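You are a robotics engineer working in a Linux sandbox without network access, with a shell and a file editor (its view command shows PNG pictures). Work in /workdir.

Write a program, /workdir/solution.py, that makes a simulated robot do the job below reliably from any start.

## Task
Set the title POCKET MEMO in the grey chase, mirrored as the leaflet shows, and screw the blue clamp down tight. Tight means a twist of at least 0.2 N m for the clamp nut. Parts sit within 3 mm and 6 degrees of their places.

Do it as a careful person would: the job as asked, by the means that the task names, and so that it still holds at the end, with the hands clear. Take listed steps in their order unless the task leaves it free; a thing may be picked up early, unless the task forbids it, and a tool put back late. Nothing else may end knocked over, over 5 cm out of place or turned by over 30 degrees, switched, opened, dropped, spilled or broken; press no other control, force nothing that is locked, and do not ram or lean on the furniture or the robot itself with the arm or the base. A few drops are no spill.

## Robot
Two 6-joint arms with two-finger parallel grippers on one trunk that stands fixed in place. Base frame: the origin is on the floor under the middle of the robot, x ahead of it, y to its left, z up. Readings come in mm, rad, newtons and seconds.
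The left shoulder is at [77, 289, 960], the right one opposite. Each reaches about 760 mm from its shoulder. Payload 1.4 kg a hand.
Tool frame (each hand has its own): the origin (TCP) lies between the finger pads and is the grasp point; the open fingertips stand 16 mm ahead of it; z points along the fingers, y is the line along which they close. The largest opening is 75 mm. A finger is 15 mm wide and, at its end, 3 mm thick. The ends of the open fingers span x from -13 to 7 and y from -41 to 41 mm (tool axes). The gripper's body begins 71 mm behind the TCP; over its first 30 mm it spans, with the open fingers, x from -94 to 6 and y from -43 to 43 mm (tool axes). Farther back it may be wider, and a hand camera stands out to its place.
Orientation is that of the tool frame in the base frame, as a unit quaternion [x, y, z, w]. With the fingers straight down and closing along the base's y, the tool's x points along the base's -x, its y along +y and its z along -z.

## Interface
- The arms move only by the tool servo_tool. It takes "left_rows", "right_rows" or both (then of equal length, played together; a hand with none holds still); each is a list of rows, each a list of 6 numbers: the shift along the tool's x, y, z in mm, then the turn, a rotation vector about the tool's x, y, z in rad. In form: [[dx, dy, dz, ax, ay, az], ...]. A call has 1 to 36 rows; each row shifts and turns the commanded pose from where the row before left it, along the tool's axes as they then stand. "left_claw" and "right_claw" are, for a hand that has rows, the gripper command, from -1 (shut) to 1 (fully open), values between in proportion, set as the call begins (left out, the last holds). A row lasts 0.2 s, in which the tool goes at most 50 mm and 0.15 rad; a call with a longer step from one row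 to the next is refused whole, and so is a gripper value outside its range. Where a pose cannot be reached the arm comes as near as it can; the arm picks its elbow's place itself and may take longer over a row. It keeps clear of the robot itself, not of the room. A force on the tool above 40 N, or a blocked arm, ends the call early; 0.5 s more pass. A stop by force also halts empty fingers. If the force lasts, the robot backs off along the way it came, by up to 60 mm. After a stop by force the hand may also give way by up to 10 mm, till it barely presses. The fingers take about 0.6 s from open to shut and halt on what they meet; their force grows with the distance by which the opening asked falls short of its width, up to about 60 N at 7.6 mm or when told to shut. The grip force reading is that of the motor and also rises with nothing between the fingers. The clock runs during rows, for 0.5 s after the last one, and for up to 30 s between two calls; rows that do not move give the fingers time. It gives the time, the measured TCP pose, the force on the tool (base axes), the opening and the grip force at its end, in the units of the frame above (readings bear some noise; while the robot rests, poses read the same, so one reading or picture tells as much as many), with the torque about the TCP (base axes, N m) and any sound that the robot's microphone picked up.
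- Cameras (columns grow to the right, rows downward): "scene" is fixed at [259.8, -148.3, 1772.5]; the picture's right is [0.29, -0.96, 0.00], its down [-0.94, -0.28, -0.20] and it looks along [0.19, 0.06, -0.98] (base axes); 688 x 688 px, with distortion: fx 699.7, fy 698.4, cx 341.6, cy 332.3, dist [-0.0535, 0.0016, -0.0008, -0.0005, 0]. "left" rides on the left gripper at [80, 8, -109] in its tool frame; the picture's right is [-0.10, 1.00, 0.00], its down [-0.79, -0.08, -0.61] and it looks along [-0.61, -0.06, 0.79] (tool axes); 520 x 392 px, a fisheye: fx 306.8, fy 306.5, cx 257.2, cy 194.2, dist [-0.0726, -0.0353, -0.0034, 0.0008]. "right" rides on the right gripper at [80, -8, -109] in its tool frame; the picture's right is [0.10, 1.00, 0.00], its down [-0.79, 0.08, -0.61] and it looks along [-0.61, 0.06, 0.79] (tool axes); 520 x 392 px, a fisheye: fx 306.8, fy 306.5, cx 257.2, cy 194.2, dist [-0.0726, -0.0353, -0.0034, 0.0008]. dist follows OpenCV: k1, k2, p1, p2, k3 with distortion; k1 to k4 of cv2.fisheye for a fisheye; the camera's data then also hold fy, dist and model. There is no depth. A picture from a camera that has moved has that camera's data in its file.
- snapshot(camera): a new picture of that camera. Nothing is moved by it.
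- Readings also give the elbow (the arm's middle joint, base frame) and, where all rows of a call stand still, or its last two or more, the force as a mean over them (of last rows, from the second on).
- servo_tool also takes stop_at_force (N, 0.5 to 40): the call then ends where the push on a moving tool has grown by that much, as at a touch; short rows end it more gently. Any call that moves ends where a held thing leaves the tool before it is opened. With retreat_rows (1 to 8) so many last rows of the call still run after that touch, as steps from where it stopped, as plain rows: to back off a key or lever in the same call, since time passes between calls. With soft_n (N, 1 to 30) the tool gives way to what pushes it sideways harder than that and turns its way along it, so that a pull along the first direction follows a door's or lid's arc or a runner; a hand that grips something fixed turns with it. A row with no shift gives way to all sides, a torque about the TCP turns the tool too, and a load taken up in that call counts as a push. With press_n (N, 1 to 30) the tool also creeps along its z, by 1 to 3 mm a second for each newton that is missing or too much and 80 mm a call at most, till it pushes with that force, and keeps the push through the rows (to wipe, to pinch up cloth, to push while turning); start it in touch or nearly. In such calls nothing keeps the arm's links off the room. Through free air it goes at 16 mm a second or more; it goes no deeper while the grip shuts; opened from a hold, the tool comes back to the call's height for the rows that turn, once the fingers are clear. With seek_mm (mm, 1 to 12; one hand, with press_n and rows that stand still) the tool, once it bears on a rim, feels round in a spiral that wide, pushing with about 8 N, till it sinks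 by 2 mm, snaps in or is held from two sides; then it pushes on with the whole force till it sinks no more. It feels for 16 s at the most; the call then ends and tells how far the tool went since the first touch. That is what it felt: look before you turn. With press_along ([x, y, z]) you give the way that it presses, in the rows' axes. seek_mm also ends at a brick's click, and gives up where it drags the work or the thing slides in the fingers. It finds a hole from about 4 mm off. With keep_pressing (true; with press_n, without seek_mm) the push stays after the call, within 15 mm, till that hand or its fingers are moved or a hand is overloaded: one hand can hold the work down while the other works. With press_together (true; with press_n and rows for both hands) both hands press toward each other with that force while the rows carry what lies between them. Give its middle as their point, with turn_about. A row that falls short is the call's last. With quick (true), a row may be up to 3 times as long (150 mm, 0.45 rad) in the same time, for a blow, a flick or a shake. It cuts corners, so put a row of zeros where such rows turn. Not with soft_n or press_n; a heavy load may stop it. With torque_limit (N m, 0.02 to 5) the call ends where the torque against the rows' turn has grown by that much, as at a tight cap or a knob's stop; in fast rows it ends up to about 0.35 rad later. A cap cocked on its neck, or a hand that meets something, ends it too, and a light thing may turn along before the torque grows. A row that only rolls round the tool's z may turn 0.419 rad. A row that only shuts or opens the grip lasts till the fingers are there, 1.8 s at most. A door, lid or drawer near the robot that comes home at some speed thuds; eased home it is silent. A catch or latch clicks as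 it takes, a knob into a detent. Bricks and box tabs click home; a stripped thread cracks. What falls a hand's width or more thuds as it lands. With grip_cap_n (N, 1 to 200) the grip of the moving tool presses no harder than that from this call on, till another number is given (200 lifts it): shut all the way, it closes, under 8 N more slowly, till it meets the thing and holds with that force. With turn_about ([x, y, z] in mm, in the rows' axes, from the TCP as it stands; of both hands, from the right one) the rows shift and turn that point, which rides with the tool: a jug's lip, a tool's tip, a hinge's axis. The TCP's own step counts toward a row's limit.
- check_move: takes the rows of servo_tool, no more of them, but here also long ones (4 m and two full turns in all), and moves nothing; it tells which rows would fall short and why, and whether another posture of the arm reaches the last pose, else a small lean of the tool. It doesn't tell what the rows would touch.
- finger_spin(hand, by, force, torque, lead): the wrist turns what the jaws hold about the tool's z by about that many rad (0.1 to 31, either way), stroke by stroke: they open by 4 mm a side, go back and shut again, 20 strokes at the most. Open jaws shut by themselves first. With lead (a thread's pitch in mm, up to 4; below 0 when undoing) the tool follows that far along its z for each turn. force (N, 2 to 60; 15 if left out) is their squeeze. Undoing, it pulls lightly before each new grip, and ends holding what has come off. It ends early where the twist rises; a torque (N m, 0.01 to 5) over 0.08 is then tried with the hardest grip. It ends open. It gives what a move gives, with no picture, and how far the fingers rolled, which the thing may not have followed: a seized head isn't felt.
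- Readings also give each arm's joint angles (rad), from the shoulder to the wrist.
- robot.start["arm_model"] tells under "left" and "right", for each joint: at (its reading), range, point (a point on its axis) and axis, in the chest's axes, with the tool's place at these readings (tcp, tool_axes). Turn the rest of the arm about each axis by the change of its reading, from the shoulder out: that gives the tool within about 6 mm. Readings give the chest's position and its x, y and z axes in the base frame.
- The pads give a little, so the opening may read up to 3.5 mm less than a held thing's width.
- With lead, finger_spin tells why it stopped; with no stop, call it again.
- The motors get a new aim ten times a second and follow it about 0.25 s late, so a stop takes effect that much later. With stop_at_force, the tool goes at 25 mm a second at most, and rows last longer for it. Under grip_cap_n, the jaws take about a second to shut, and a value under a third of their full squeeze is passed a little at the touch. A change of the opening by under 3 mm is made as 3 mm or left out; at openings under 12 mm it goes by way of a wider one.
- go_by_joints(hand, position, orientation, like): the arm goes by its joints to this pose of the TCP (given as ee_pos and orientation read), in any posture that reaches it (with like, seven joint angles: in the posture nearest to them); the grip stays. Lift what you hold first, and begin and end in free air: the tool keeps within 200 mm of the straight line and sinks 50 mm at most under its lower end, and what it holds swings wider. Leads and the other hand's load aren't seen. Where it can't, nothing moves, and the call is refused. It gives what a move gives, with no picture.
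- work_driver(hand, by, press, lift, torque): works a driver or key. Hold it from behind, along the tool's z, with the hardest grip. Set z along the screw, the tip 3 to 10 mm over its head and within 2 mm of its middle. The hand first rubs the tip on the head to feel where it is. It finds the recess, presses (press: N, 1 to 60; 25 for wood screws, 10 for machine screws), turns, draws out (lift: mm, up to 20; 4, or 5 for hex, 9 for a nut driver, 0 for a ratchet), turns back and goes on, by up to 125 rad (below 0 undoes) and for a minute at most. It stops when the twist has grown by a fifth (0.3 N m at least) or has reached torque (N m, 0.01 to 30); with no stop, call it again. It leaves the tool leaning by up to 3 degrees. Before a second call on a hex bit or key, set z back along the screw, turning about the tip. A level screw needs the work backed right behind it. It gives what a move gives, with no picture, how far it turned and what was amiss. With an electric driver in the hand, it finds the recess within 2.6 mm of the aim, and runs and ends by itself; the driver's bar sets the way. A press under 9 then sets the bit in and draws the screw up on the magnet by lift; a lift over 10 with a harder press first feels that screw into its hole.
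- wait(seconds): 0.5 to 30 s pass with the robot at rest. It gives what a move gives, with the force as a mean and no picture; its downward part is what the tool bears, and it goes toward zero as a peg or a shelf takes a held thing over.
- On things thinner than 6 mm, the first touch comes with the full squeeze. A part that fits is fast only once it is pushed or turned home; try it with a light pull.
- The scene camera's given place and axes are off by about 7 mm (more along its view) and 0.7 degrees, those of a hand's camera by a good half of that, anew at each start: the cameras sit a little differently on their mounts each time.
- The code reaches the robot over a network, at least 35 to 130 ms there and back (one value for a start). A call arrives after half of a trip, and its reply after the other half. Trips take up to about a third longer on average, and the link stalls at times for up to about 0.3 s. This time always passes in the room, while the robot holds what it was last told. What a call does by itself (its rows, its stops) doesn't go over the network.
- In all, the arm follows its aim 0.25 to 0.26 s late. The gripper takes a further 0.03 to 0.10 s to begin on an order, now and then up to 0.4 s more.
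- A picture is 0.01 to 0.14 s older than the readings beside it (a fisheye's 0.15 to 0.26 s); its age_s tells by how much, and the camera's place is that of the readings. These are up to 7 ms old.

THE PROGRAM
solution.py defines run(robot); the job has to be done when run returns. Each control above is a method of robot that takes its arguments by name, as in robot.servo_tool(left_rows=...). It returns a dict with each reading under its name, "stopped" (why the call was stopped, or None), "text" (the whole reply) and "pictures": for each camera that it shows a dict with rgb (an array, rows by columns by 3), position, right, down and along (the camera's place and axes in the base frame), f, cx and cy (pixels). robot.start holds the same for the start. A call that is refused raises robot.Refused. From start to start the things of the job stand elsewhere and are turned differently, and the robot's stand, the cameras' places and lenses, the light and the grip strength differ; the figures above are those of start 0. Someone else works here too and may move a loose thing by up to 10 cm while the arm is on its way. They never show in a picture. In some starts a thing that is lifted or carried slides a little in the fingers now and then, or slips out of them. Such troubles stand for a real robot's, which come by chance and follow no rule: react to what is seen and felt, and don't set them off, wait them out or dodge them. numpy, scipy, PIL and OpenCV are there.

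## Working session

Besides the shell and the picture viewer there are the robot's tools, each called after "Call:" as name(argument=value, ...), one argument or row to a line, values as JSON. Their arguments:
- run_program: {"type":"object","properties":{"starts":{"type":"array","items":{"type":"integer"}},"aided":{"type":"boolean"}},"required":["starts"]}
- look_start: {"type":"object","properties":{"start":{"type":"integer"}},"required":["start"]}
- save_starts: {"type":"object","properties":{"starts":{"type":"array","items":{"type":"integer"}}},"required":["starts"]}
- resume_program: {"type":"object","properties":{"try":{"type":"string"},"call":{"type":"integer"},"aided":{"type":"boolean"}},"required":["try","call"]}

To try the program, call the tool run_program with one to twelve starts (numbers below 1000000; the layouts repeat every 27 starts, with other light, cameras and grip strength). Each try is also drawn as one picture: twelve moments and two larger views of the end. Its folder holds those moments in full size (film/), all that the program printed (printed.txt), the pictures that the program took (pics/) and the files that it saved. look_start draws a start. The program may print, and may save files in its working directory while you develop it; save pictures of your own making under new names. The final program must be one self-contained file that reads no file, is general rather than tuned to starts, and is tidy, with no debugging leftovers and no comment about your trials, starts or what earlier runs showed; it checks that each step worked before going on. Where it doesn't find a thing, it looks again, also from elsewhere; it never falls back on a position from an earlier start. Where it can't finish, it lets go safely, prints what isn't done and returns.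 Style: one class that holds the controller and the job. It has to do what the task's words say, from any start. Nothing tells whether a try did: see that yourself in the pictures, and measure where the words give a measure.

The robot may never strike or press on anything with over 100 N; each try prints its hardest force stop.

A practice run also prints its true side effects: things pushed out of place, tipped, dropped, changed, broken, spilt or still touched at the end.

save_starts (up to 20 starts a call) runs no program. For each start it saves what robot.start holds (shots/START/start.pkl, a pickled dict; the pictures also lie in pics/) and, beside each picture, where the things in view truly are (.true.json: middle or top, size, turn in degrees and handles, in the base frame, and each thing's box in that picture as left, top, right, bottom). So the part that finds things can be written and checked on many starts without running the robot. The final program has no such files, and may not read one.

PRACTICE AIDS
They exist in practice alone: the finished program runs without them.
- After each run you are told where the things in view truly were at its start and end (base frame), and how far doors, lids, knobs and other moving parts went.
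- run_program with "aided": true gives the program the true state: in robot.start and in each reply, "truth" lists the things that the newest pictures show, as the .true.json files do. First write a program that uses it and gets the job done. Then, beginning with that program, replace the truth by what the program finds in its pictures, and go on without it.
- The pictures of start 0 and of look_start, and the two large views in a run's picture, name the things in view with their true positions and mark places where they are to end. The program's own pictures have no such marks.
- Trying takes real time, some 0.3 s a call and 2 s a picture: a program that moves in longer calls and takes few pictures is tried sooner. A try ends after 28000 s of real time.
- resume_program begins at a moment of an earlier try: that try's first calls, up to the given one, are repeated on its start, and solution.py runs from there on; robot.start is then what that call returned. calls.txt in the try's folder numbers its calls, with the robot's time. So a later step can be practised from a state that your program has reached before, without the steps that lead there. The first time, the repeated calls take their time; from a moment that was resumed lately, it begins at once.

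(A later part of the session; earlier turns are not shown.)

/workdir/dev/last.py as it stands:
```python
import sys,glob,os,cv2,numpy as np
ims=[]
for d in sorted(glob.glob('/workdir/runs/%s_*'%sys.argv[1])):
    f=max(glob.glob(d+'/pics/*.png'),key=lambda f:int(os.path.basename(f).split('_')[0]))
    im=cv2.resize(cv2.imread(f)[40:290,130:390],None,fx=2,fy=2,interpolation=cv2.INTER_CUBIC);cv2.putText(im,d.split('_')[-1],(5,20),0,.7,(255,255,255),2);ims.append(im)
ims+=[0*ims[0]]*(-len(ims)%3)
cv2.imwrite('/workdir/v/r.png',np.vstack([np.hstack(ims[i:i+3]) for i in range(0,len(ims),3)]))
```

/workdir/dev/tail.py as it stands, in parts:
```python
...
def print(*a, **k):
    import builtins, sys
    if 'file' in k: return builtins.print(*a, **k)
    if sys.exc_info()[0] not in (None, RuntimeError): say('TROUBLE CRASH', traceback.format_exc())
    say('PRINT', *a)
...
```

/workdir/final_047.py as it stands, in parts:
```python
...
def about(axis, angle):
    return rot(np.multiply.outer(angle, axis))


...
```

View /workdir/v/r.png

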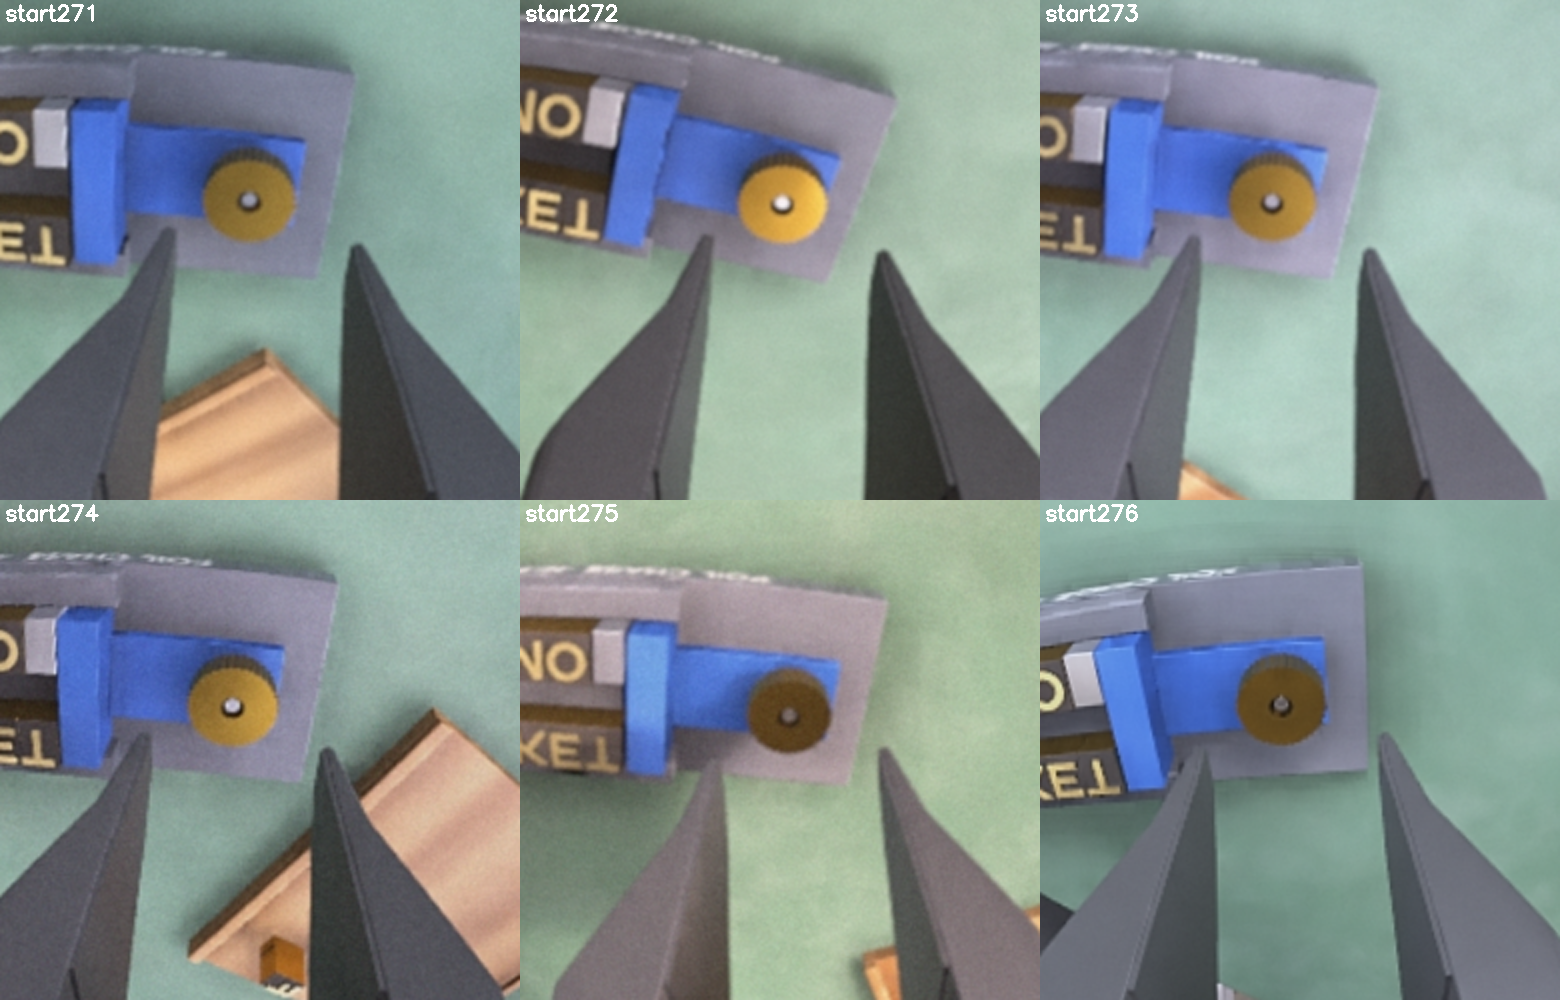

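View /workdir/runs/048_start271/film.png

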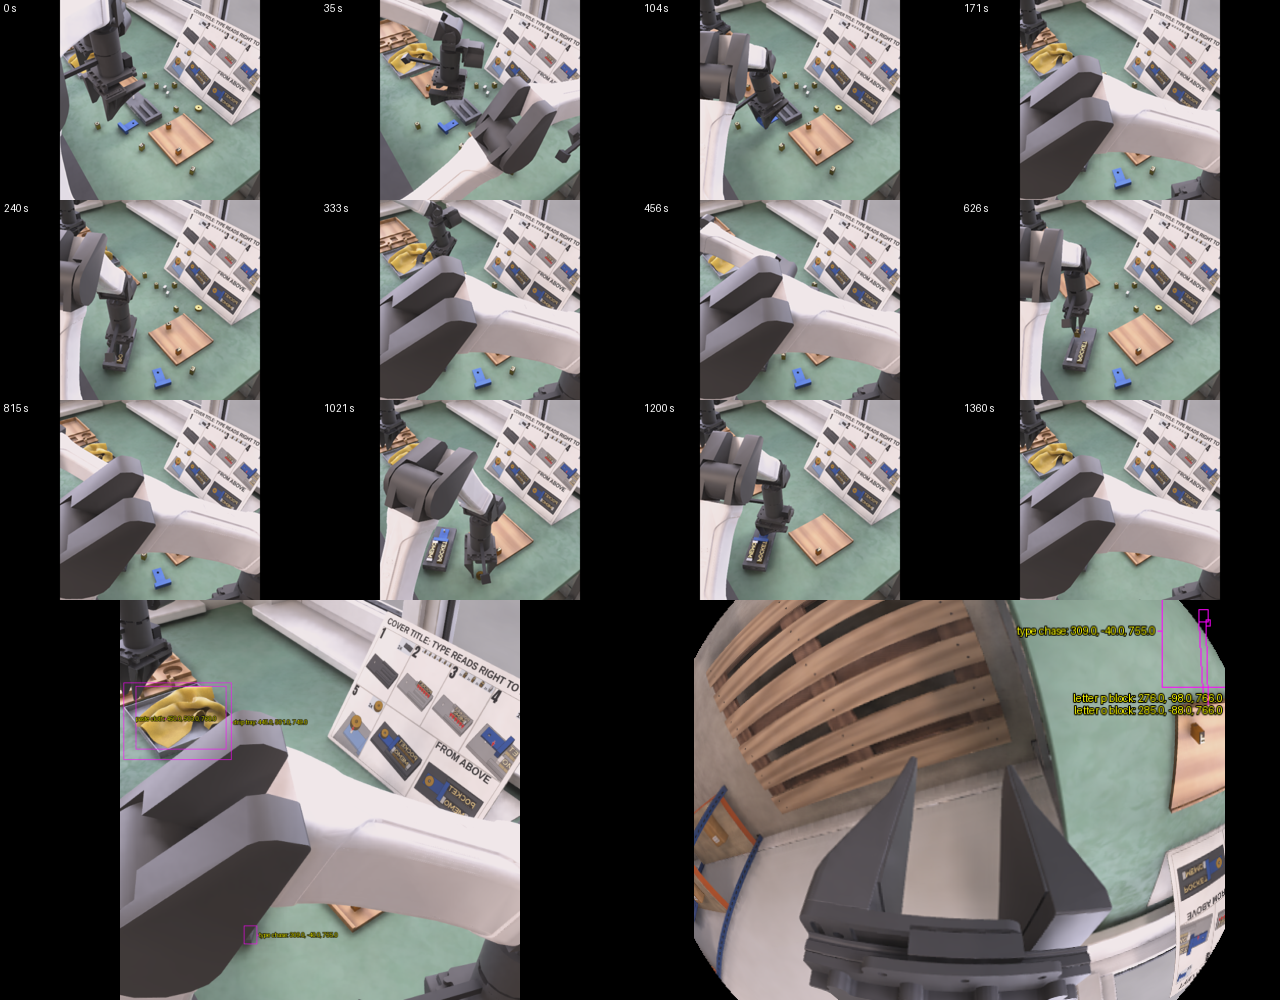

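```bash
cd /workdir/dev; cat > measure.py <<'EOF'
"""measure.py: true end states (x y z yaw; chase, P O C K E T spacer M E M O spacer clamp nut) against the seats"""
import sys; sys.path.insert(0,'/workdir')
import numpy as np
from scipy.optimize import linear_sum_assignment
import final_047 as s
KINDS=['P','O','C','K','E','T','spacer','M','E','M','O','spacer','clamp','nut']
seats=list(s.seats())
for line in open(sys.argv[1]):
    name,rest=line.split(':');v=np.array([[float(x) for x in p.split()] for p in rest.split(',')])
    c,v=v[0],v[1:];R=s.about(s.Z,np.radians(c[3]))
    loc=(v[:,:3]-[c[0],c[1],s.TABLE+s.FLOOR])@R
    d=np.array([[np.linalg.norm(p-seat[:3,3]) if k==kind else 1e3 for kind,seat in seats] for k,p in zip(KINDS,loc)])
    i,j=linear_sum_assignment(d)
    turn=[abs((y-c[3]+h)%(2*h)-h) for k,y in zip(KINDS,v[:,3]) if k!='nut' for h in [90 if k=='spacer' else 180]]
    print(name,len(v),'parts; worst %.1f mm (%s), worst turn %.0f deg'%(d[i,j].max(),KINDS[d[i,j].argmax()],max(turn)))
EOF
cat > ends.txt <<'EOF'
284: 308 -32 755 -133,275 -91 766 -133,289 -30 766 -132,293 -71 766 -133,302 -62 766 -133,269 -51 766 -133,319 -44 766 -133,297 -21 764 48,260 -61 766 -133,311 -53 766 -133,278 -40 766 -132,284 -81 766 -133,251 -70 764 -133,334 -4 764 -133,346 9 765 123
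285: 372 -115 755 -160,316 -151 766 -161,357 -103 766 -160,342 -142 766 -161,354 -138 766 -161,330 -113 766 -160,377 -130 766 -161,368 -99 764 20,343 -108 766 -160,366 -134 766 -161,317 -118 766 -160,329 -147 766 -161,305 -122 764 20,409 -102 764 -160,426 -96 765 45
267: 315 24 755 145,253 49 766 145,315 43 766 145,275 34 766 145,285 26 766 145,292 60 766 145,306 12 766 144,270 76 764 -35,303 52 766 145,296 19 766 145,281 68 766 145,264 41 766 145,325 37 764 -35,347 2 764 144,361 -8 765 90
268: 398 154 755 157,332 166 766 157,344 161 766 157,356 155 766 157,369 150 766 157,368 184 766 157,391 140 766 157,344 195 764 157,380 179 766 157,380 145 766 157,355 190 766 157,394 173 766 157,405 168 764 157,434 138 764 156,450 132 765 -11
269: 353 62 755 140,293 92 766 140,303 83 766 140,314 75 766 140,324 66 766 140,333 100 766 140,343 50 766 140,364 74 764 140,322 109 766 140,333 58 766 140,343 91 766 140,355 81 766 140,312 117 764 -40,383 37 764 140,397 27 765 37
270: 300 -4 755 -118,284 -69 766 -118,281 -6 766 -117,296 -45 766 -118,302 -33 766 -118,309 -22 766 -118,314 -11 766 -117,286 4 764 63,274 -20 766 -117,268 -32 766 -117,261 -44 766 -117,290 -57 766 -118,255 -55 764 62,317 30 764 -117,326 46 765 -68
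271: 309 -40 755 -134,276 -98 766 -134,285 -88 766 -134,294 -79 766 -134,303 -69 766 -134,270 -58 766 -134,320 -52 766 -134,298 -29 764 -134,261 -68 766 -134,312 -60 766 -134,280 -48 766 -134,290 -37 766 -134,252 -77 764 -134,336 -12 764 -134
272: 304 -32 755 -133,271 -90 766 -133,280 -81 766 -133,289 -71 766 -133,298 -61 766 -133,307 -52 766 -133,315 -43 766 -131,293 -20 764 -133,275 -40 766 -133,265 -50 766 -133,256 -60 766 -133,285 -29 766 -133,247 -70 764 -133,331 -3 764 -134,343 9 765 49
273: 318 -117 755 -145,274 -168 766 -145,300 -111 766 -145,296 -152 766 -145,307 -145 766 -145,277 -127 766 -145,327 -130 766 -145,310 -104 764 -145,266 -136 766 -145,317 -138 766 -145,288 -119 766 -145,285 -160 766 -145,255 -143 764 -145,350 -95 764 -145,364 -85 765 126
274: 322 -119 755 -146,277 -169 766 -146,304 -112 766 -146,299 -154 766 -146,310 -146 766 -146,280 -128 766 -146,330 -133 766 -146,313 -105 764 -146,291 -121 766 -146,320 -139 766 -146,268 -136 766 -146,288 -161 766 -146,258 -143 764 34,353 -98 764 -146,368 -87 765 144
275: 377 139 755 154,312 153 766 154,324 148 766 154,335 142 766 154,347 136 766 154,359 130 766 154,369 125 766 154,325 182 764 -26,336 177 766 154,348 171 766 154,361 164 766 153,374 158 766 153,385 153 764 -26,412 121 764 154,428 114 765 129
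276: 301 43 755 133,245 80 766 133,254 70 766 133,263 60 766 133,272 51 766 133,281 42 766 133,289 33 766 133,267 102 764 -47,295 72 766 133,285 82 766 133,276 93 766 133,305 61 766 133,313 53 764 133,327 15 764 133,339 1 765 153
EOF
python3 measure.py ends.txt
python3 - <<'EOF'
import re,glob
d='/workdir/runs/048_start275'
snaps=[l.split() for l in open(d+'/calls.txt') if 'snapshot' in l]
print(len(snaps), len(glob.glob(d+'/pics/*.png')))
files=sorted(glob.glob(d+'/pics/*.png'),key=lambda f:int(f.split('/')[-1].split('_')[0]))
print([f.split('/')[-1] for f in files[:8]])
t=[float(s[1]) for s in snaps]
pairs=[i for i in range(len(t)-1) if int(snaps[i+1][0])==int(snaps[i][0])+1]
starts=[i for k,i in enumerate(pairs) if k==0 or i-pairs[k-1]>2]
print([(i,t[i]) for i in starts])
EOF
```

```text
284 14 parts; worst 0.9 mm (E), worst turn 1 deg
285 14 parts; worst 1.5 mm (M), worst turn 1 deg
267 14 parts; worst 1.3 mm (M), worst turn 1 deg
268 14 parts; worst 1.3 mm (O), worst turn 1 deg
269 14 parts; worst 1.5 mm (nut), worst turn 0 deg
270 14 parts; worst 1.6 mm (E), worst turn 1 deg
271 13 parts; worst 1.1 mm (M), worst turn 0 deg
272 14 parts; worst 1.1 mm (clamp), worst turn 2 deg
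273 14 parts; worst 1.7 mm (M), worst turn 0 deg
274 14 parts; worst 1.1 mm (clamp), worst turn 0 deg
275 14 parts; worst 1.2 mm (clamp), worst turn 1 deg
276 14 parts; worst 1.2 mm (E), worst turn 0 deg
472 475
['000_scene.png', '000_left.png', '000_right.png', '008_left.png', '009_right.png', '014_left.png', '015_right.png', '019_left.png']
[(0, 8.0), (130, 761.7), (158, 880.7), (187, 1006.3), (216, 1135.0), (244, 1256.0), (273, 1382.3), (308, 1537.1), (390, 2025.5), (419, 2152.7)]
```

View /workdir/runs/048_start275/film.png

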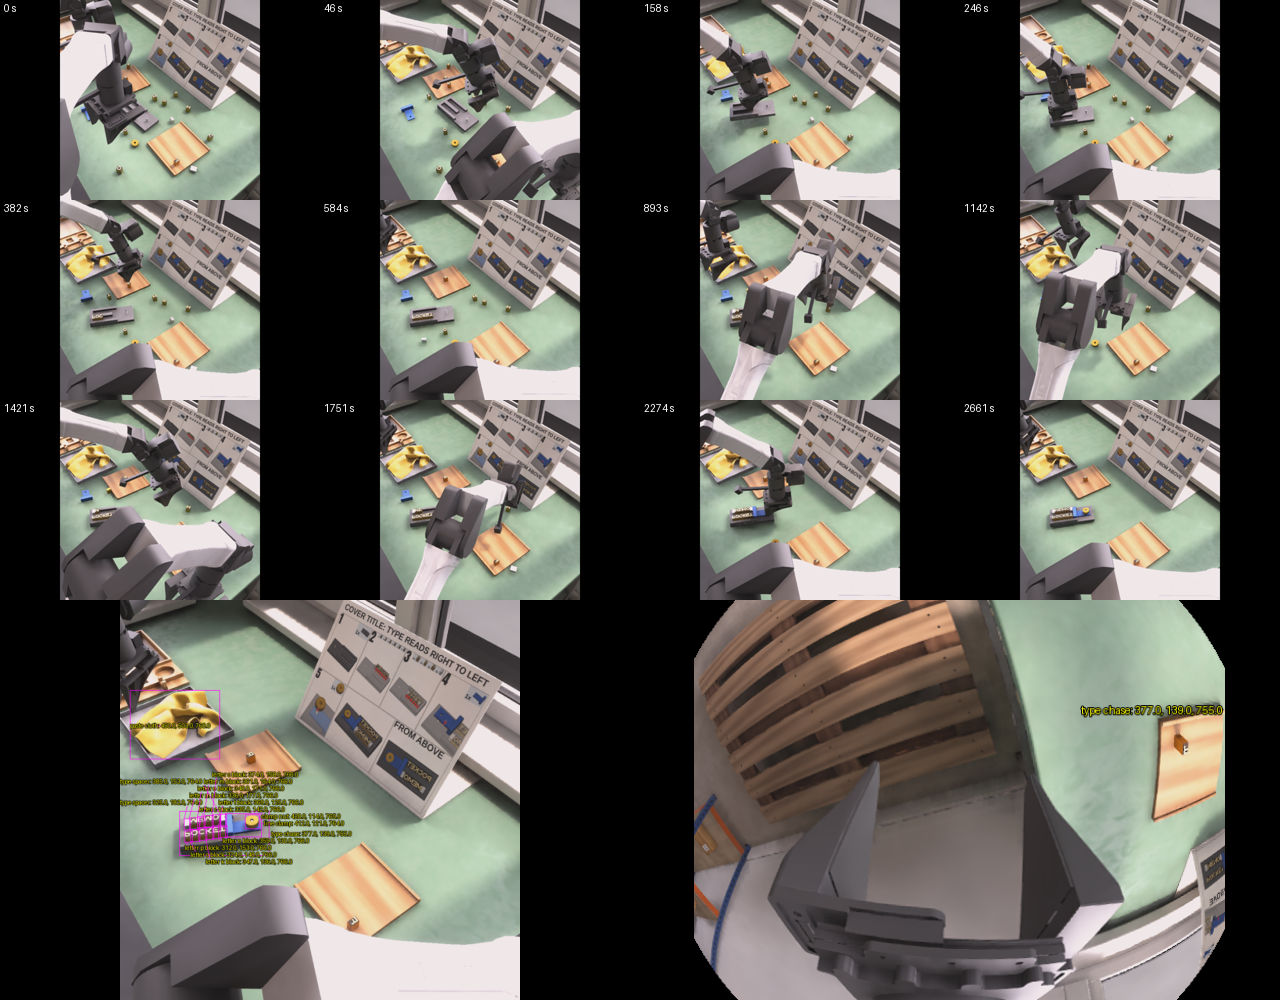

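```bash
cd /workdir/dev; python3 - <<'EOF'
import glob,cv2,numpy as np
d='/workdir/runs/048_start275'
files=sorted(glob.glob(d+'/pics/*.png'),key=lambda f:int(f.split('/')[-1].split('_')[0]))[3:]
idx=[154,182,183,211,212,240,268,269,298,301,303,304]
ims=[]
for i in idx:
    im=cv2.imread(files[i]);cv2.putText(im,'%d %s'%(i,files[i].split('/')[-1]),(5,20),0,.6,(255,255,255),2);ims.append(im)
cv2.imwrite('/workdir/v/r.png',np.vstack([np.hstack(ims[i:i+3]) for i in range(0,12,3)]))
EOF
```

```text
(no output)
```

View /workdir/v/r.png

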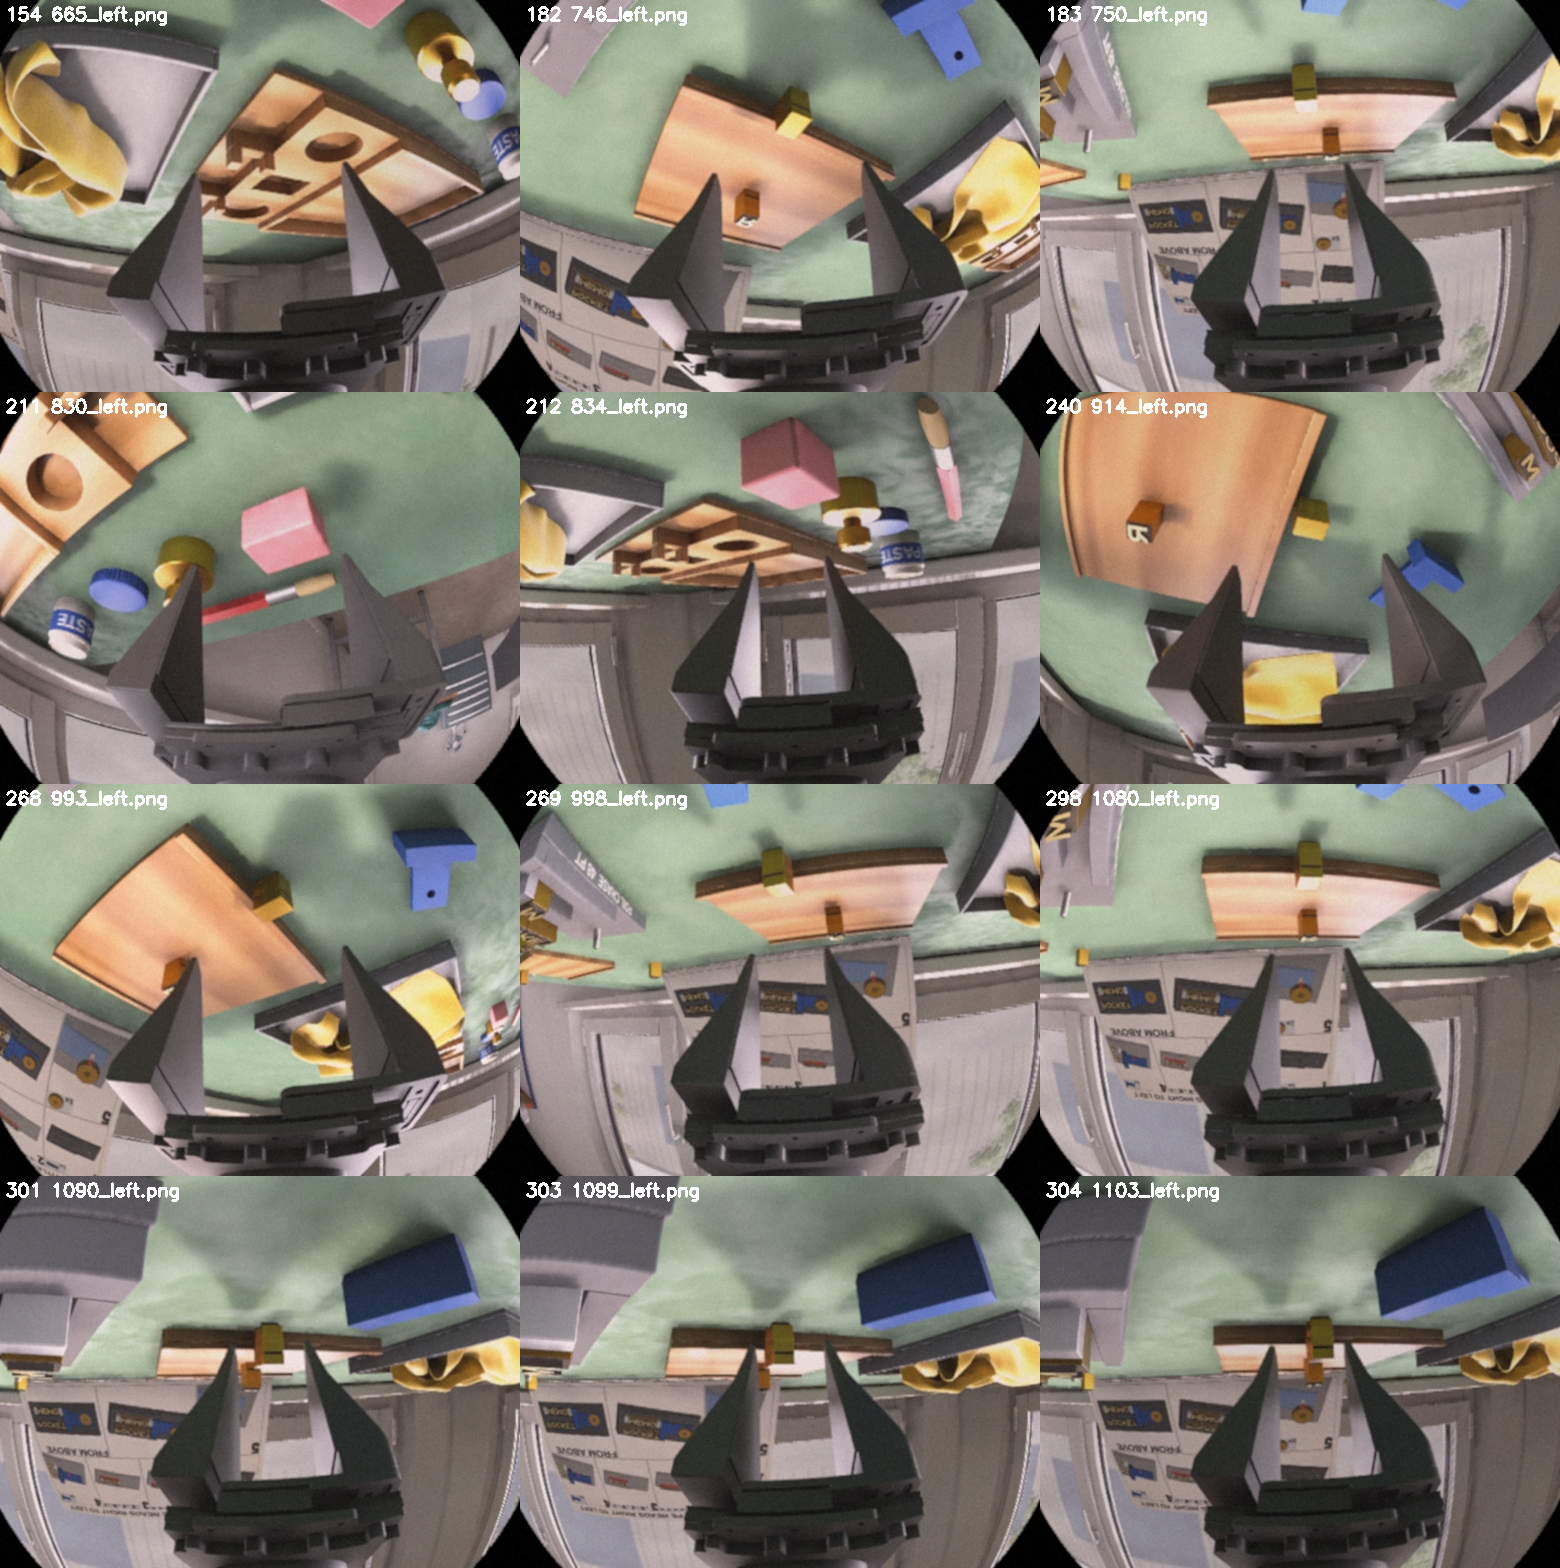

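Call:
run_program(
  starts=[277,278,279,280,281,282],
)

```text
start 277: the program ran to its end; ended at 2270 s after 1417 calls; force stops 1, the hardest at 40 N; side effects: none; picture: runs/049_start277/film.png
truly, at the start (base frame, mm): type chase middle [535.0, -64.0, 755.0], turned -5.0 degrees; letter p block middle [410.0, 46.0, 752.0], turned 141.0 degrees; letter o block middle [589.0, -143.0, 752.0], turned -90.0 degrees; letter c block middle [468.0, -226.0, 760.0], turned -117.0 degrees; letter k block middle [630.0, 117.0, 752.0], turned 84.0 degrees; letter e block middle [299.0, -50.0, 752.0], turned -71.0 degrees; letter t block middle [454.0, -169.0, 748.0], turned 8.0 degrees; type spacer middle [515.0, 113.0, 758.0], turned 25.0 degrees; letter m block middle [486.0, -141.0, 752.0], turned -101.0 degrees; letter e block middle [368.0, 45.0, 752.0], turned 50.0 degrees; letter m block middle [337.0, -208.0, 752.0], turned -168.0 degrees; letter o block middle [267.0, 114.0, 752.0], turned -38.0 degrees; type spacer middle [450.0, 43.0, 750.0], turned 1.0 degrees; line clamp middle [516.0, 35.0, 750.0], turned -7.0 degrees; clamp nut middle [364.0, -64.0, 746.0], turned 18.0 degrees; letter r block middle [490.0, 182.0, 760.0], turned -91.0 degrees
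truly, at the end (base frame, mm): type chase middle [299.0, 41.0, 755.0], turned 133.0 degrees; letter p block middle [244.0, 79.0, 766.0], turned 133.0 degrees; letter o block middle [303.0, 60.0, 766.0], turned 133.0 degrees; letter c block middle [261.0, 59.0, 766.0], turned 133.0 degrees; letter k block middle [270.0, 49.0, 766.0], turned 133.0 degrees; letter e block middle [284.0, 81.0, 766.0], turned 133.0 degrees; letter t block middle [287.0, 31.0, 766.0], turned 133.0 degrees; type spacer middle [311.0, 52.0, 764.0], turned -47.0 degrees; letter m block middle [274.0, 91.0, 766.0], turned 133.0 degrees; letter e block middle [279.0, 40.0, 766.0], turned 133.0 degrees; letter m block middle [293.0, 71.0, 766.0], turned 133.0 degrees; letter o block middle [252.0, 69.0, 766.0], turned 133.0 degrees; type spacer middle [265.0, 101.0, 764.0], turned -47.0 degrees; line clamp middle [326.0, 13.0, 764.0], turned 133.0 degrees; clamp nut middle [337.0, 0.0, 765.0], turned 105.0 degrees; paste cloth middle [450.0, 403.0, 760.0], its own corners [[384.0, 424.0, 745.0], [372.0, 309.0, 745.0], [479.0, 319.0, 746.0], [527.0, 439.0, 747.0]], 40% lying open
Looking again: the O is not where it was
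Looking again: stopped in row 3 (left hand): the held thing left the tool; the commanded pose is now the measured one
Looking again: stopped in row 8 (left hand): the held thing left the tool; the commanded pose is now the measured one
Looking again: stopped in row 21 (left hand): the held thing left the tool; the commanded pose is now the measured one
Looking again: stopped in row 8 (left hand): the force on the tool passed its limit at 40 N (the readings are from after the stop); the commanded pose is now the measured one
Looking again: the fingers have missed the nut
The title is set and the clamp is tight.

start 278: the program ran to its end; ended at 1408 s after 842 calls; force stops 0; side effects: none; picture: runs/049_start278/film.png
truly, at the start (base frame, mm): type chase middle [467.0, 33.0, 755.0], turned -83.0 degrees; letter p block middle [382.0, -221.0, 752.0], turned 51.0 degrees; letter o block middle [618.0, -217.0, 752.0], turned -26.0 degrees; letter c block middle [611.0, 43.0, 752.0], turned 166.0 degrees; letter k block middle [575.0, 226.0, 760.0], turned -175.0 degrees; letter e block middle [568.0, 25.0, 752.0], turned -94.0 degrees; letter t block middle [323.0, 108.0, 752.0], turned 134.0 degrees; type spacer middle [607.0, -106.0, 750.0], turned -63.0 degrees; letter m block middle [576.0, 58.0, 752.0], turned 40.0 degrees; letter e block middle [459.0, -352.0, 752.0], turned 157.0 degrees; letter m block middle [628.0, -34.0, 752.0], turned 59.0 degrees; letter o block middle [359.0, -71.0, 752.0], turned -166.0 degrees; type spacer middle [387.0, -120.0, 750.0], turned 165.0 degrees; line clamp middle [294.0, -23.0, 750.0], turned 29.0 degrees; clamp nut middle [578.0, -296.0, 746.0], turned -152.0 degrees; letter r block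 middle [544.0, 232.0, 760.0], turned -81.0 degrees
truly, at the end (base frame, mm): type chase middle [304.0, -29.0, 755.0], turned -133.0 degrees; letter p block middle [272.0, -88.0, 766.0], turned -133.0 degrees; letter o block middle [285.0, -27.0, 766.0], turned -133.0 degrees; letter c block middle [290.0, -68.0, 766.0], turned -133.0 degrees; letter k block middle [299.0, -58.0, 766.0], turned -133.0 degrees; letter e block middle [266.0, -47.0, 766.0], turned -133.0 degrees; letter t block middle [316.0, -40.0, 766.0], turned -134.0 degrees; type spacer middle [293.0, -18.0, 764.0], turned 48.0 degrees; letter m block middle [256.0, -58.0, 766.0], turned -133.0 degrees; letter e block middle [307.0, -49.0, 766.0], turned -134.0 degrees; letter m block middle [275.0, -37.0, 766.0], turned -133.0 degrees; letter o block middle [280.0, -78.0, 766.0], turned -133.0 degrees; type spacer middle [247.0, -67.0, 764.0], turned -133.0 degrees; line clamp middle [330.0, -1.0, 764.0], turned -133.0 degrees; clamp nut middle [343.0, 12.0, 765.0], turned -86.0 degrees; drip tray middle [445.0, 451.0, 749.0], turned -90.0 degrees
The title is set and the clamp is tight.

start 279: the program ran to its end; ended at 1716 s after 1133 calls; force stops 0; side effects: none; picture: runs/049_start279/film.png
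truly, at the start (base frame, mm): type chase middle [435.0, -62.0, 755.0], turned -1.0 degrees; letter p block middle [685.0, 56.0, 752.0], turned 121.0 degrees; letter o block middle [560.0, 55.0, 760.0], turned 143.0 degrees; letter c block middle [499.0, -378.0, 752.0], turned 131.0 degrees; letter k block middle [331.0, 86.0, 752.0], turned -55.0 degrees; letter e block middle [606.0, 168.0, 760.0], turned -102.0 degrees; letter t block middle [516.0, -128.0, 752.0], turned -132.0 degrees; type spacer middle [665.0, -166.0, 750.0], turned -172.0 degrees; letter m block middle [370.0, -183.0, 752.0], turned -4.0 degrees; letter e block middle [422.0, -174.0, 752.0], turned 112.0 degrees; letter m block middle [614.0, -97.0, 752.0], turned -152.0 degrees; letter o block middle [401.0, 42.0, 752.0], turned 163.0 degrees; type spacer middle [591.0, -223.0, 758.0], turned 26.0 degrees; line clamp middle [593.0, -25.0, 750.0], turned 118.0 degrees; clamp nut middle [545.0, -286.0, 754.0], turned 155.0 degrees; eraser middle [320.0, 483.0, 754.0], turned -90.0 degrees
truly, at the end (base frame, mm): type chase middle [313.0, 3.0, 755.0], turned 130.0 degrees; letter p block middle [259.0, 42.0, 766.0], turned 131.0 degrees; letter o block middle [318.0, 21.0, 766.0], turned 131.0 degrees; letter c block middle [276.0, 22.0, 766.0], turned 131.0 degrees; letter k block middle [285.0, 12.0, 766.0], turned 131.0 degrees; letter e block middle [299.0, 43.0, 766.0], turned 131.0 degrees; letter t block middle [301.0, -7.0, 766.0], turned 131.0 degrees; type spacer middle [326.0, 11.0, 764.0], turned -49.0 degrees; letter m block middle [290.0, 54.0, 766.0], turned 131.0 degrees; letter e block middle [293.0, 2.0, 766.0], turned 131.0 degrees; letter m block middle [308.0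, 32.0, 766.0], turned 131.0 degrees; letter o block middle [268.0, 32.0, 766.0], turned 131.0 degrees; type spacer middle [282.0, 63.0, 764.0], turned -49.0 degrees; line clamp middle [339.0, -27.0, 764.0], turned 130.0 degrees; clamp nut middle [350.0, -40.0, 765.0], turned -149.0 degrees; eraser middle [320.0, 483.0, 754.0], turned -90.0 degrees
Looking again: stopped in row 7 (left hand): the held thing left the tool; the commanded pose is now the measured one
Looking again: the spacer is not in its seat
The title is set and the clamp is tight.

start 280: the program ran to its end; ended at 1460 s after 908 calls; force stops 0; side effects: none; picture: runs/049_start280/film.png
truly, at the start (base frame, mm): type chase middle [408.0, -54.0, 755.0], turned 152.0 degrees; letter p block middle [566.0, 63.0, 752.0], turned 86.0 degrees; letter o block middle [541.0, -1.0, 752.0], turned -144.0 degrees; letter c block middle [560.0, -354.0, 752.0], turned 114.0 degrees; letter k block middle [590.0, -14.0, 752.0], turned -56.0 degrees; letter e block middle [532.0, -107.0, 752.0], turned -43.0 degrees; letter t block middle [607.0, 62.0, 752.0], turned 91.0 degrees; type spacer middle [281.0, 201.0, 750.0], turned -108.0 degrees; letter m block middle [597.0, 136.0, 752.0], turned 154.0 degrees; letter e block middle [551.0, -298.0, 760.0], turned -116.0 degrees; letter m block middle [350.0, -206.0, 752.0], turned 179.0 degrees; letter o block middle [377.0, 156.0, 748.0], turned 76.0 degrees; type spacer middle [403.0, -352.0, 750.0], turned 22.0 degrees; line clamp middle [589.0, -87.0, 750.0], turned 105.0 degrees; clamp nut middle [413.0, 64.0, 746.0], turned 144.0 degrees; letter f block middle [465.0, -278.0, 760.0], turned -87.0 degrees
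truly, at the end (base frame, mm): type chase middle [359.0, -94.0, 755.0], turned -145.0 degrees; letter p block middle [315.0, -144.0, 766.0], turned -145.0 degrees; letter o block middle [326.0, -137.0, 766.0], turned -145.0 degrees; letter c block middle [337.0, -129.0, 766.0], turned -145.0 degrees; letter k block middle [348.0, -121.0, 766.0], turned -145.0 degrees; letter e block middle [358.0, -114.0, 766.0], turned -145.0 degrees; letter t block middle [368.0, -107.0, 766.0], turned -144.0 degrees; type spacer middle [351.0, -81.0, 764.0], turned -145.0 degrees; letter m block middle [329.0, -96.0, 766.0], turned -145.0 degrees; letter e block middle [318.0, -104.0, 766.0], turned -145.0 degrees; letter m block middle [306.0, -112.0, 766.0], turned -145.0 degrees; letter o block middle [341.0, -87.0, 766.0], turned -145.0 degrees; type spacer middle [296.0, -120.0, 764.0], turned 35.0 degrees; line clamp middle [390.0, -72.0, 764.0], turned -145.0 degrees; clamp nut middle [405.0, -61.0, 765.0], turned -133.0 degrees; paste cloth middle [450.0, 403.0, 760.0], its own corners [[384.0, 424.0, 745.0], [372.0, 309.0, 745.0], [479.0, 319.0, 746.0], [527.0, 439.0, 747.0]], 40% lying open
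The title is set and the clamp is tight.

start 281: the program ran to its end; ended at 1468 s after 877 calls; force stops 0; side effects: none; picture: runs/049_start281/film.png
truly, at the start (base frame, mm): type chase middle [457.0, -21.0, 755.0], turned -96.0 degrees; letter p block middle [602.0, -148.0, 752.0], turned 110.0 degrees; letter o block middle [340.0, -211.0, 752.0], turned 52.0 degrees; letter c block middle [504.0, -158.0, 760.0], turned -113.0 degrees; letter k block middle [540.0, 44.0, 752.0], turned -46.0 degrees; letter e block middle [376.0, 164.0, 752.0], turned -38.0 degrees; letter t block middle [579.0, -79.0, 752.0], turned -128.0 degrees; type spacer middle [560.0, -11.0, 750.0], turned 55.0 degrees; letter m block middle [441.0, 150.0, 760.0], turned -16.0 degrees; letter e block middle [488.0, 114.0, 760.0], turned -96.0 degrees; letter m block middle [526.0, -53.0, 752.0], turned 0.0 degrees; letter o block middle [601.0, -4.0, 752.0], turned -57.0 degrees; type spacer middle [425.0, 108.0, 758.0], turned 74.0 degrees; line clamp middle [334.0, -49.0, 750.0], turned -97.0 degrees; clamp nut middle [379.0, -126.0, 746.0], turned 21.0 degrees; letter r block middle [484.0, 185.0, 760.0], turned -91.0 degrees
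truly, at the end (base frame, mm): type chase middle [341.0, 70.0, 755.0], turned 141.0 degrees; letter p block middle [281.0, 99.0, 766.0], turned 141.0 degrees; letter o block middle [291.0, 91.0, 766.0], turned 141.0 degrees; letter c block middle [302.0, 83.0, 766.0], turned 141.0 degrees; letter k block middle [312.0, 74.0, 766.0], turned 141.0 degrees; letter e block middle [321.0, 108.0, 766.0], turned 141.0 degrees; letter t block middle [331.0, 59.0, 766.0], turned 141.0 degrees; type spacer middle [352.0, 82.0, 764.0], turned -40.0 degrees; letter m block middle [310.0, 117.0, 766.0], turned 141.0 degrees; letter e block middle [321.0, 66.0, 766.0], turned 141.0 degrees; letter m block middle [331.0, 99.0, 766.0], turned 140.0 degrees; letter o block middle [343.0, 89.0, 766.0], turned 140.0 degrees; type spacer middle [300.0, 125.0, 764.0], turned 141.0 degrees; line clamp middle [371.0, 45.0, 764.0], turned 140.0 degrees; clamp nut middle [385.0, 34.0, 765.0], turned -5.0 degrees; paste cloth middle [450.0, 403.0, 760.0], its own corners [[384.0, 424.0, 745.0], [372.0, 309.0, 745.0], [479.0, 319.0, 746.0], [527.0, 439.0, 747.0]], 40% lying open
The title is set and the clamp is tight.

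start 282: the program ran to its end; ended at 1417 s after 891 calls; force stops 0; side effects: none; picture: runs/049_start282/film.png
truly, at the start (base frame, mm): type chase middle [480.0, 91.0, 755.0], turned -92.0 degrees; letter p block middle [411.0, 80.0, 752.0], turned 142.0 degrees; letter o block middle [324.0, -100.0, 752.0], turned -160.0 degrees; letter c block middle [438.0, 218.0, 760.0], turned 148.0 degrees; letter k block middle [603.0, 272.0, 752.0], turned -173.0 degrees; letter e block middle [349.0, 146.0, 752.0], turned -34.0 degrees; letter t block middle [598.0, 148.0, 752.0], turned -84.0 degrees; type spacer middle [364.0, 338.0, 750.0], turned -24.0 degrees; letter m block middle [614.0, 212.0, 752.0], turned -63.0 degrees; letter e block middle [356.0, -23.0, 752.0], turned 79.0 degrees; letter m block middle [285.0, 72.0, 752.0], turned 45.0 degrees; letter o block middle [522.0, 188.0, 747.0], turned -6.0 degrees; type spacer middle [346.0, 40.0, 750.0], turned 69.0 degrees; line clamp middle [585.0, 72.0, 750.0], turned 115.0 degrees; clamp nut middle [457.0, -35.0, 751.0], turned -50.0 degrees; letter f block middle [447.0, -168.0, 760.0], turned -90.0 degrees
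truly, at the end (base frame, mm): type chase middle [399.0, 156.0, 755.0], turned 156.0 degrees; letter p block middle [333.0, 168.0, 766.0], turned 156.0 degrees; letter o block middle [345.0, 163.0, 766.0], turned 156.0 degrees; letter c block middle [358.0, 157.0, 766.0], turned 156.0 degrees; letter k block middle [370.0, 152.0, 766.0], turned 156.0 degrees; letter e block middle [381.0, 147.0, 766.0], turned 156.0 degrees; letter t block middle [392.0, 142.0, 766.0], turned 156.0 degrees; type spacer middle [345.0, 197.0, 764.0], turned -24.0 degrees; letter m block middle [382.0, 181.0, 766.0], turned 156.0 degrees; letter e block middle [369.0, 187.0, 766.0], turned 156.0 degrees; letter m block middle [356.0, 192.0, 766.0], turned 156.0 degrees; letter o block middle [395.0, 175.0, 766.0], turned 156.0 degrees; type spacer middle [406.0, 171.0, 764.0], turned 156.0 degrees; line clamp middle [434.0, 141.0, 764.0], turned 156.0 degrees; clamp nut middle [451.0, 134.0, 765.0], turned -108.0 degrees; paste cloth middle [450.0, 503.0, 760.0], its own corners [[384.0, 524.0, 745.0], [372.0, 409.0, 745.0], [479.0, 419.0, 746.0], [527.0, 539.0, 747.0]], 40% lying open
Looking again: stopped in row 8 (left hand): the held thing left the tool; the commanded pose is now the measured one
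The title is set and the clamp is tight.
```

```bash
cd /workdir; cmp solution.py final_047.py && echo same; cd dev; python3 last.py 049
```

```text
same
```

```bash
cd /workdir/dev; cat > ends2.txt <<'EOF'
277: 299 41 755 133,244 79 766 133,303 60 766 133,261 59 766 133,270 49 766 133,284 81 766 133,287 31 766 133,311 52 764 -47,274 91 766 133,279 40 766 133,293 71 766 133,252 69 766 133,265 101 764 -47,326 13 764 133,337 0 765 105
278: 304 -29 755 -133,272 -88 766 -133,285 -27 766 -133,290 -68 766 -133,299 -58 766 -133,266 -47 766 -133,316 -40 766 -134,293 -18 764 48,256 -58 766 -133,307 -49 766 -134,275 -37 766 -133,280 -78 766 -133,247 -67 764 -133,330 -1 764 -133,343 12 765 -86
279: 313 3 755 130,259 42 766 131,318 21 766 131,276 22 766 131,285 12 766 131,299 43 766 131,301 -7 766 131,326 11 764 -49,290 54 766 131,293 2 766 131,308 32 766 131,268 32 766 131,282 63 764 -49,339 -27 764 130,350 -40 765 -149
280: 359 -94 755 -145,315 -144 766 -145,326 -137 766 -145,337 -129 766 -145,348 -121 766 -145,358 -114 766 -145,368 -107 766 -144,351 -81 764 -145,329 -96 766 -145,318 -104 766 -145,306 -112 766 -145,341 -87 766 -145,296 -120 764 35,390 -72 764 -145,405 -61 765 -133
281: 341 70 755 141,281 99 766 141,291 91 766 141,302 83 766 141,312 74 766 141,321 108 766 141,331 59 766 141,352 82 764 -40,310 117 766 141,321 66 766 141,331 99 766 140,343 89 766 140,300 125 764 141,371 45 764 140,385 34 765 -5
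282: 399 156 755 156,333 168 766 156,345 163 766 156,358 157 766 156,370 152 766 156,381 147 766 156,392 142 766 156,345 197 764 -24,382 181 766 156,369 187 766 156,356 192 766 156,395 175 766 156,406 171 764 156,434 141 764 156,451 134 765 -108
EOF
python3 measure.py ends2.txt; cp ../v/r.png ../v/last.png
python3 - <<'EOF'
import glob,cv2,numpy as np
d='/workdir/runs/049_start277'
snaps=[l.split() for l in open(d+'/calls.txt') if 'snapshot' in l]
files=sorted(glob.glob(d+'/pics/*.png'),key=lambda f:int(f.split('/')[-1].split('_')[0]))[3:]
t=[float(s[1]) for s in snaps]
pairs=[i for i in range(len(t)-1) if int(snaps[i+1][0])==int(snaps[i][0])+1]
starts=[i for k,i in enumerate(pairs) if k==0 or i-pairs[k-1]>2]
print([(i,snaps[i][0],t[i]) for i in starts])
k=starts[5];idx=list(range(k-9,k));ims=[]
for i in idx:
    im=cv2.imread(files[i]);cv2.putText(im,'%d %s'%(i,files[i].split('/')[-1]),(5,20),0,.6,(255,255,255),2);ims.append(im)
cv2.imwrite('/workdir/v/r.png',np.vstack([np.hstack(ims[i:i+3]) for i in range(0,9,3)]))
print(''.join(open(d+'/calls.txt').readlines()[int(snaps[k-7][0])-1:int(snaps[k-3][0])]))
EOF
```

```text
277 14 parts; worst 1.6 mm (P), worst turn 0 deg
278 14 parts; worst 1.4 mm (T), worst turn 1 deg
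279 14 parts; worst 2.0 mm (spacer), worst turn 1 deg
280 14 parts; worst 1.2 mm (K), worst turn 1 deg
281 14 parts; worst 1.5 mm (C), worst turn 1 deg
282 14 parts; worst 1.1 mm (nut), worst turn 0 deg
[(0, '5', 6.5), (25, '70', 106.5), (130, '514', 758.2), (188, '728', 1072.5), (221, '831', 1231.6), (284, '1074', 1585.8), (341, '1329', 2117.3)]
1037 1524.7 s snapshot
1038 1528.3 s servo_tool
1039 1529.1 s go_by_joints
1040 1530.2 s wait
1041 1530.3 s snapshot
1042 1532.6 s servo_tool
1043 1533.4 s go_by_joints
1044 1534.2 s go_by_joints
1045 1535.0 s go_by_joints
1046 1535.8 s go_by_joints
1047 1538.0 s servo_tool
1048 1544.8 s servo_tool
1049 1545.6 s go_by_joints
1050 1546.7 s wait
1051 1546.8 s snapshot
1052 1549.1 s servo_tool
1053 1550.1 s servo_tool
1054 1551.1 s servo_tool
1055 1553.3 s servo_tool
1056 1554.4 s wait
1057 1554.5 s snapshot
1058 1559.8 s servo_tool
1059 1563.5 s servo_tool
1060 1564.3 s go_by_joints
1061 1565.4 s wait
1062 1565.5 s snapshot
```

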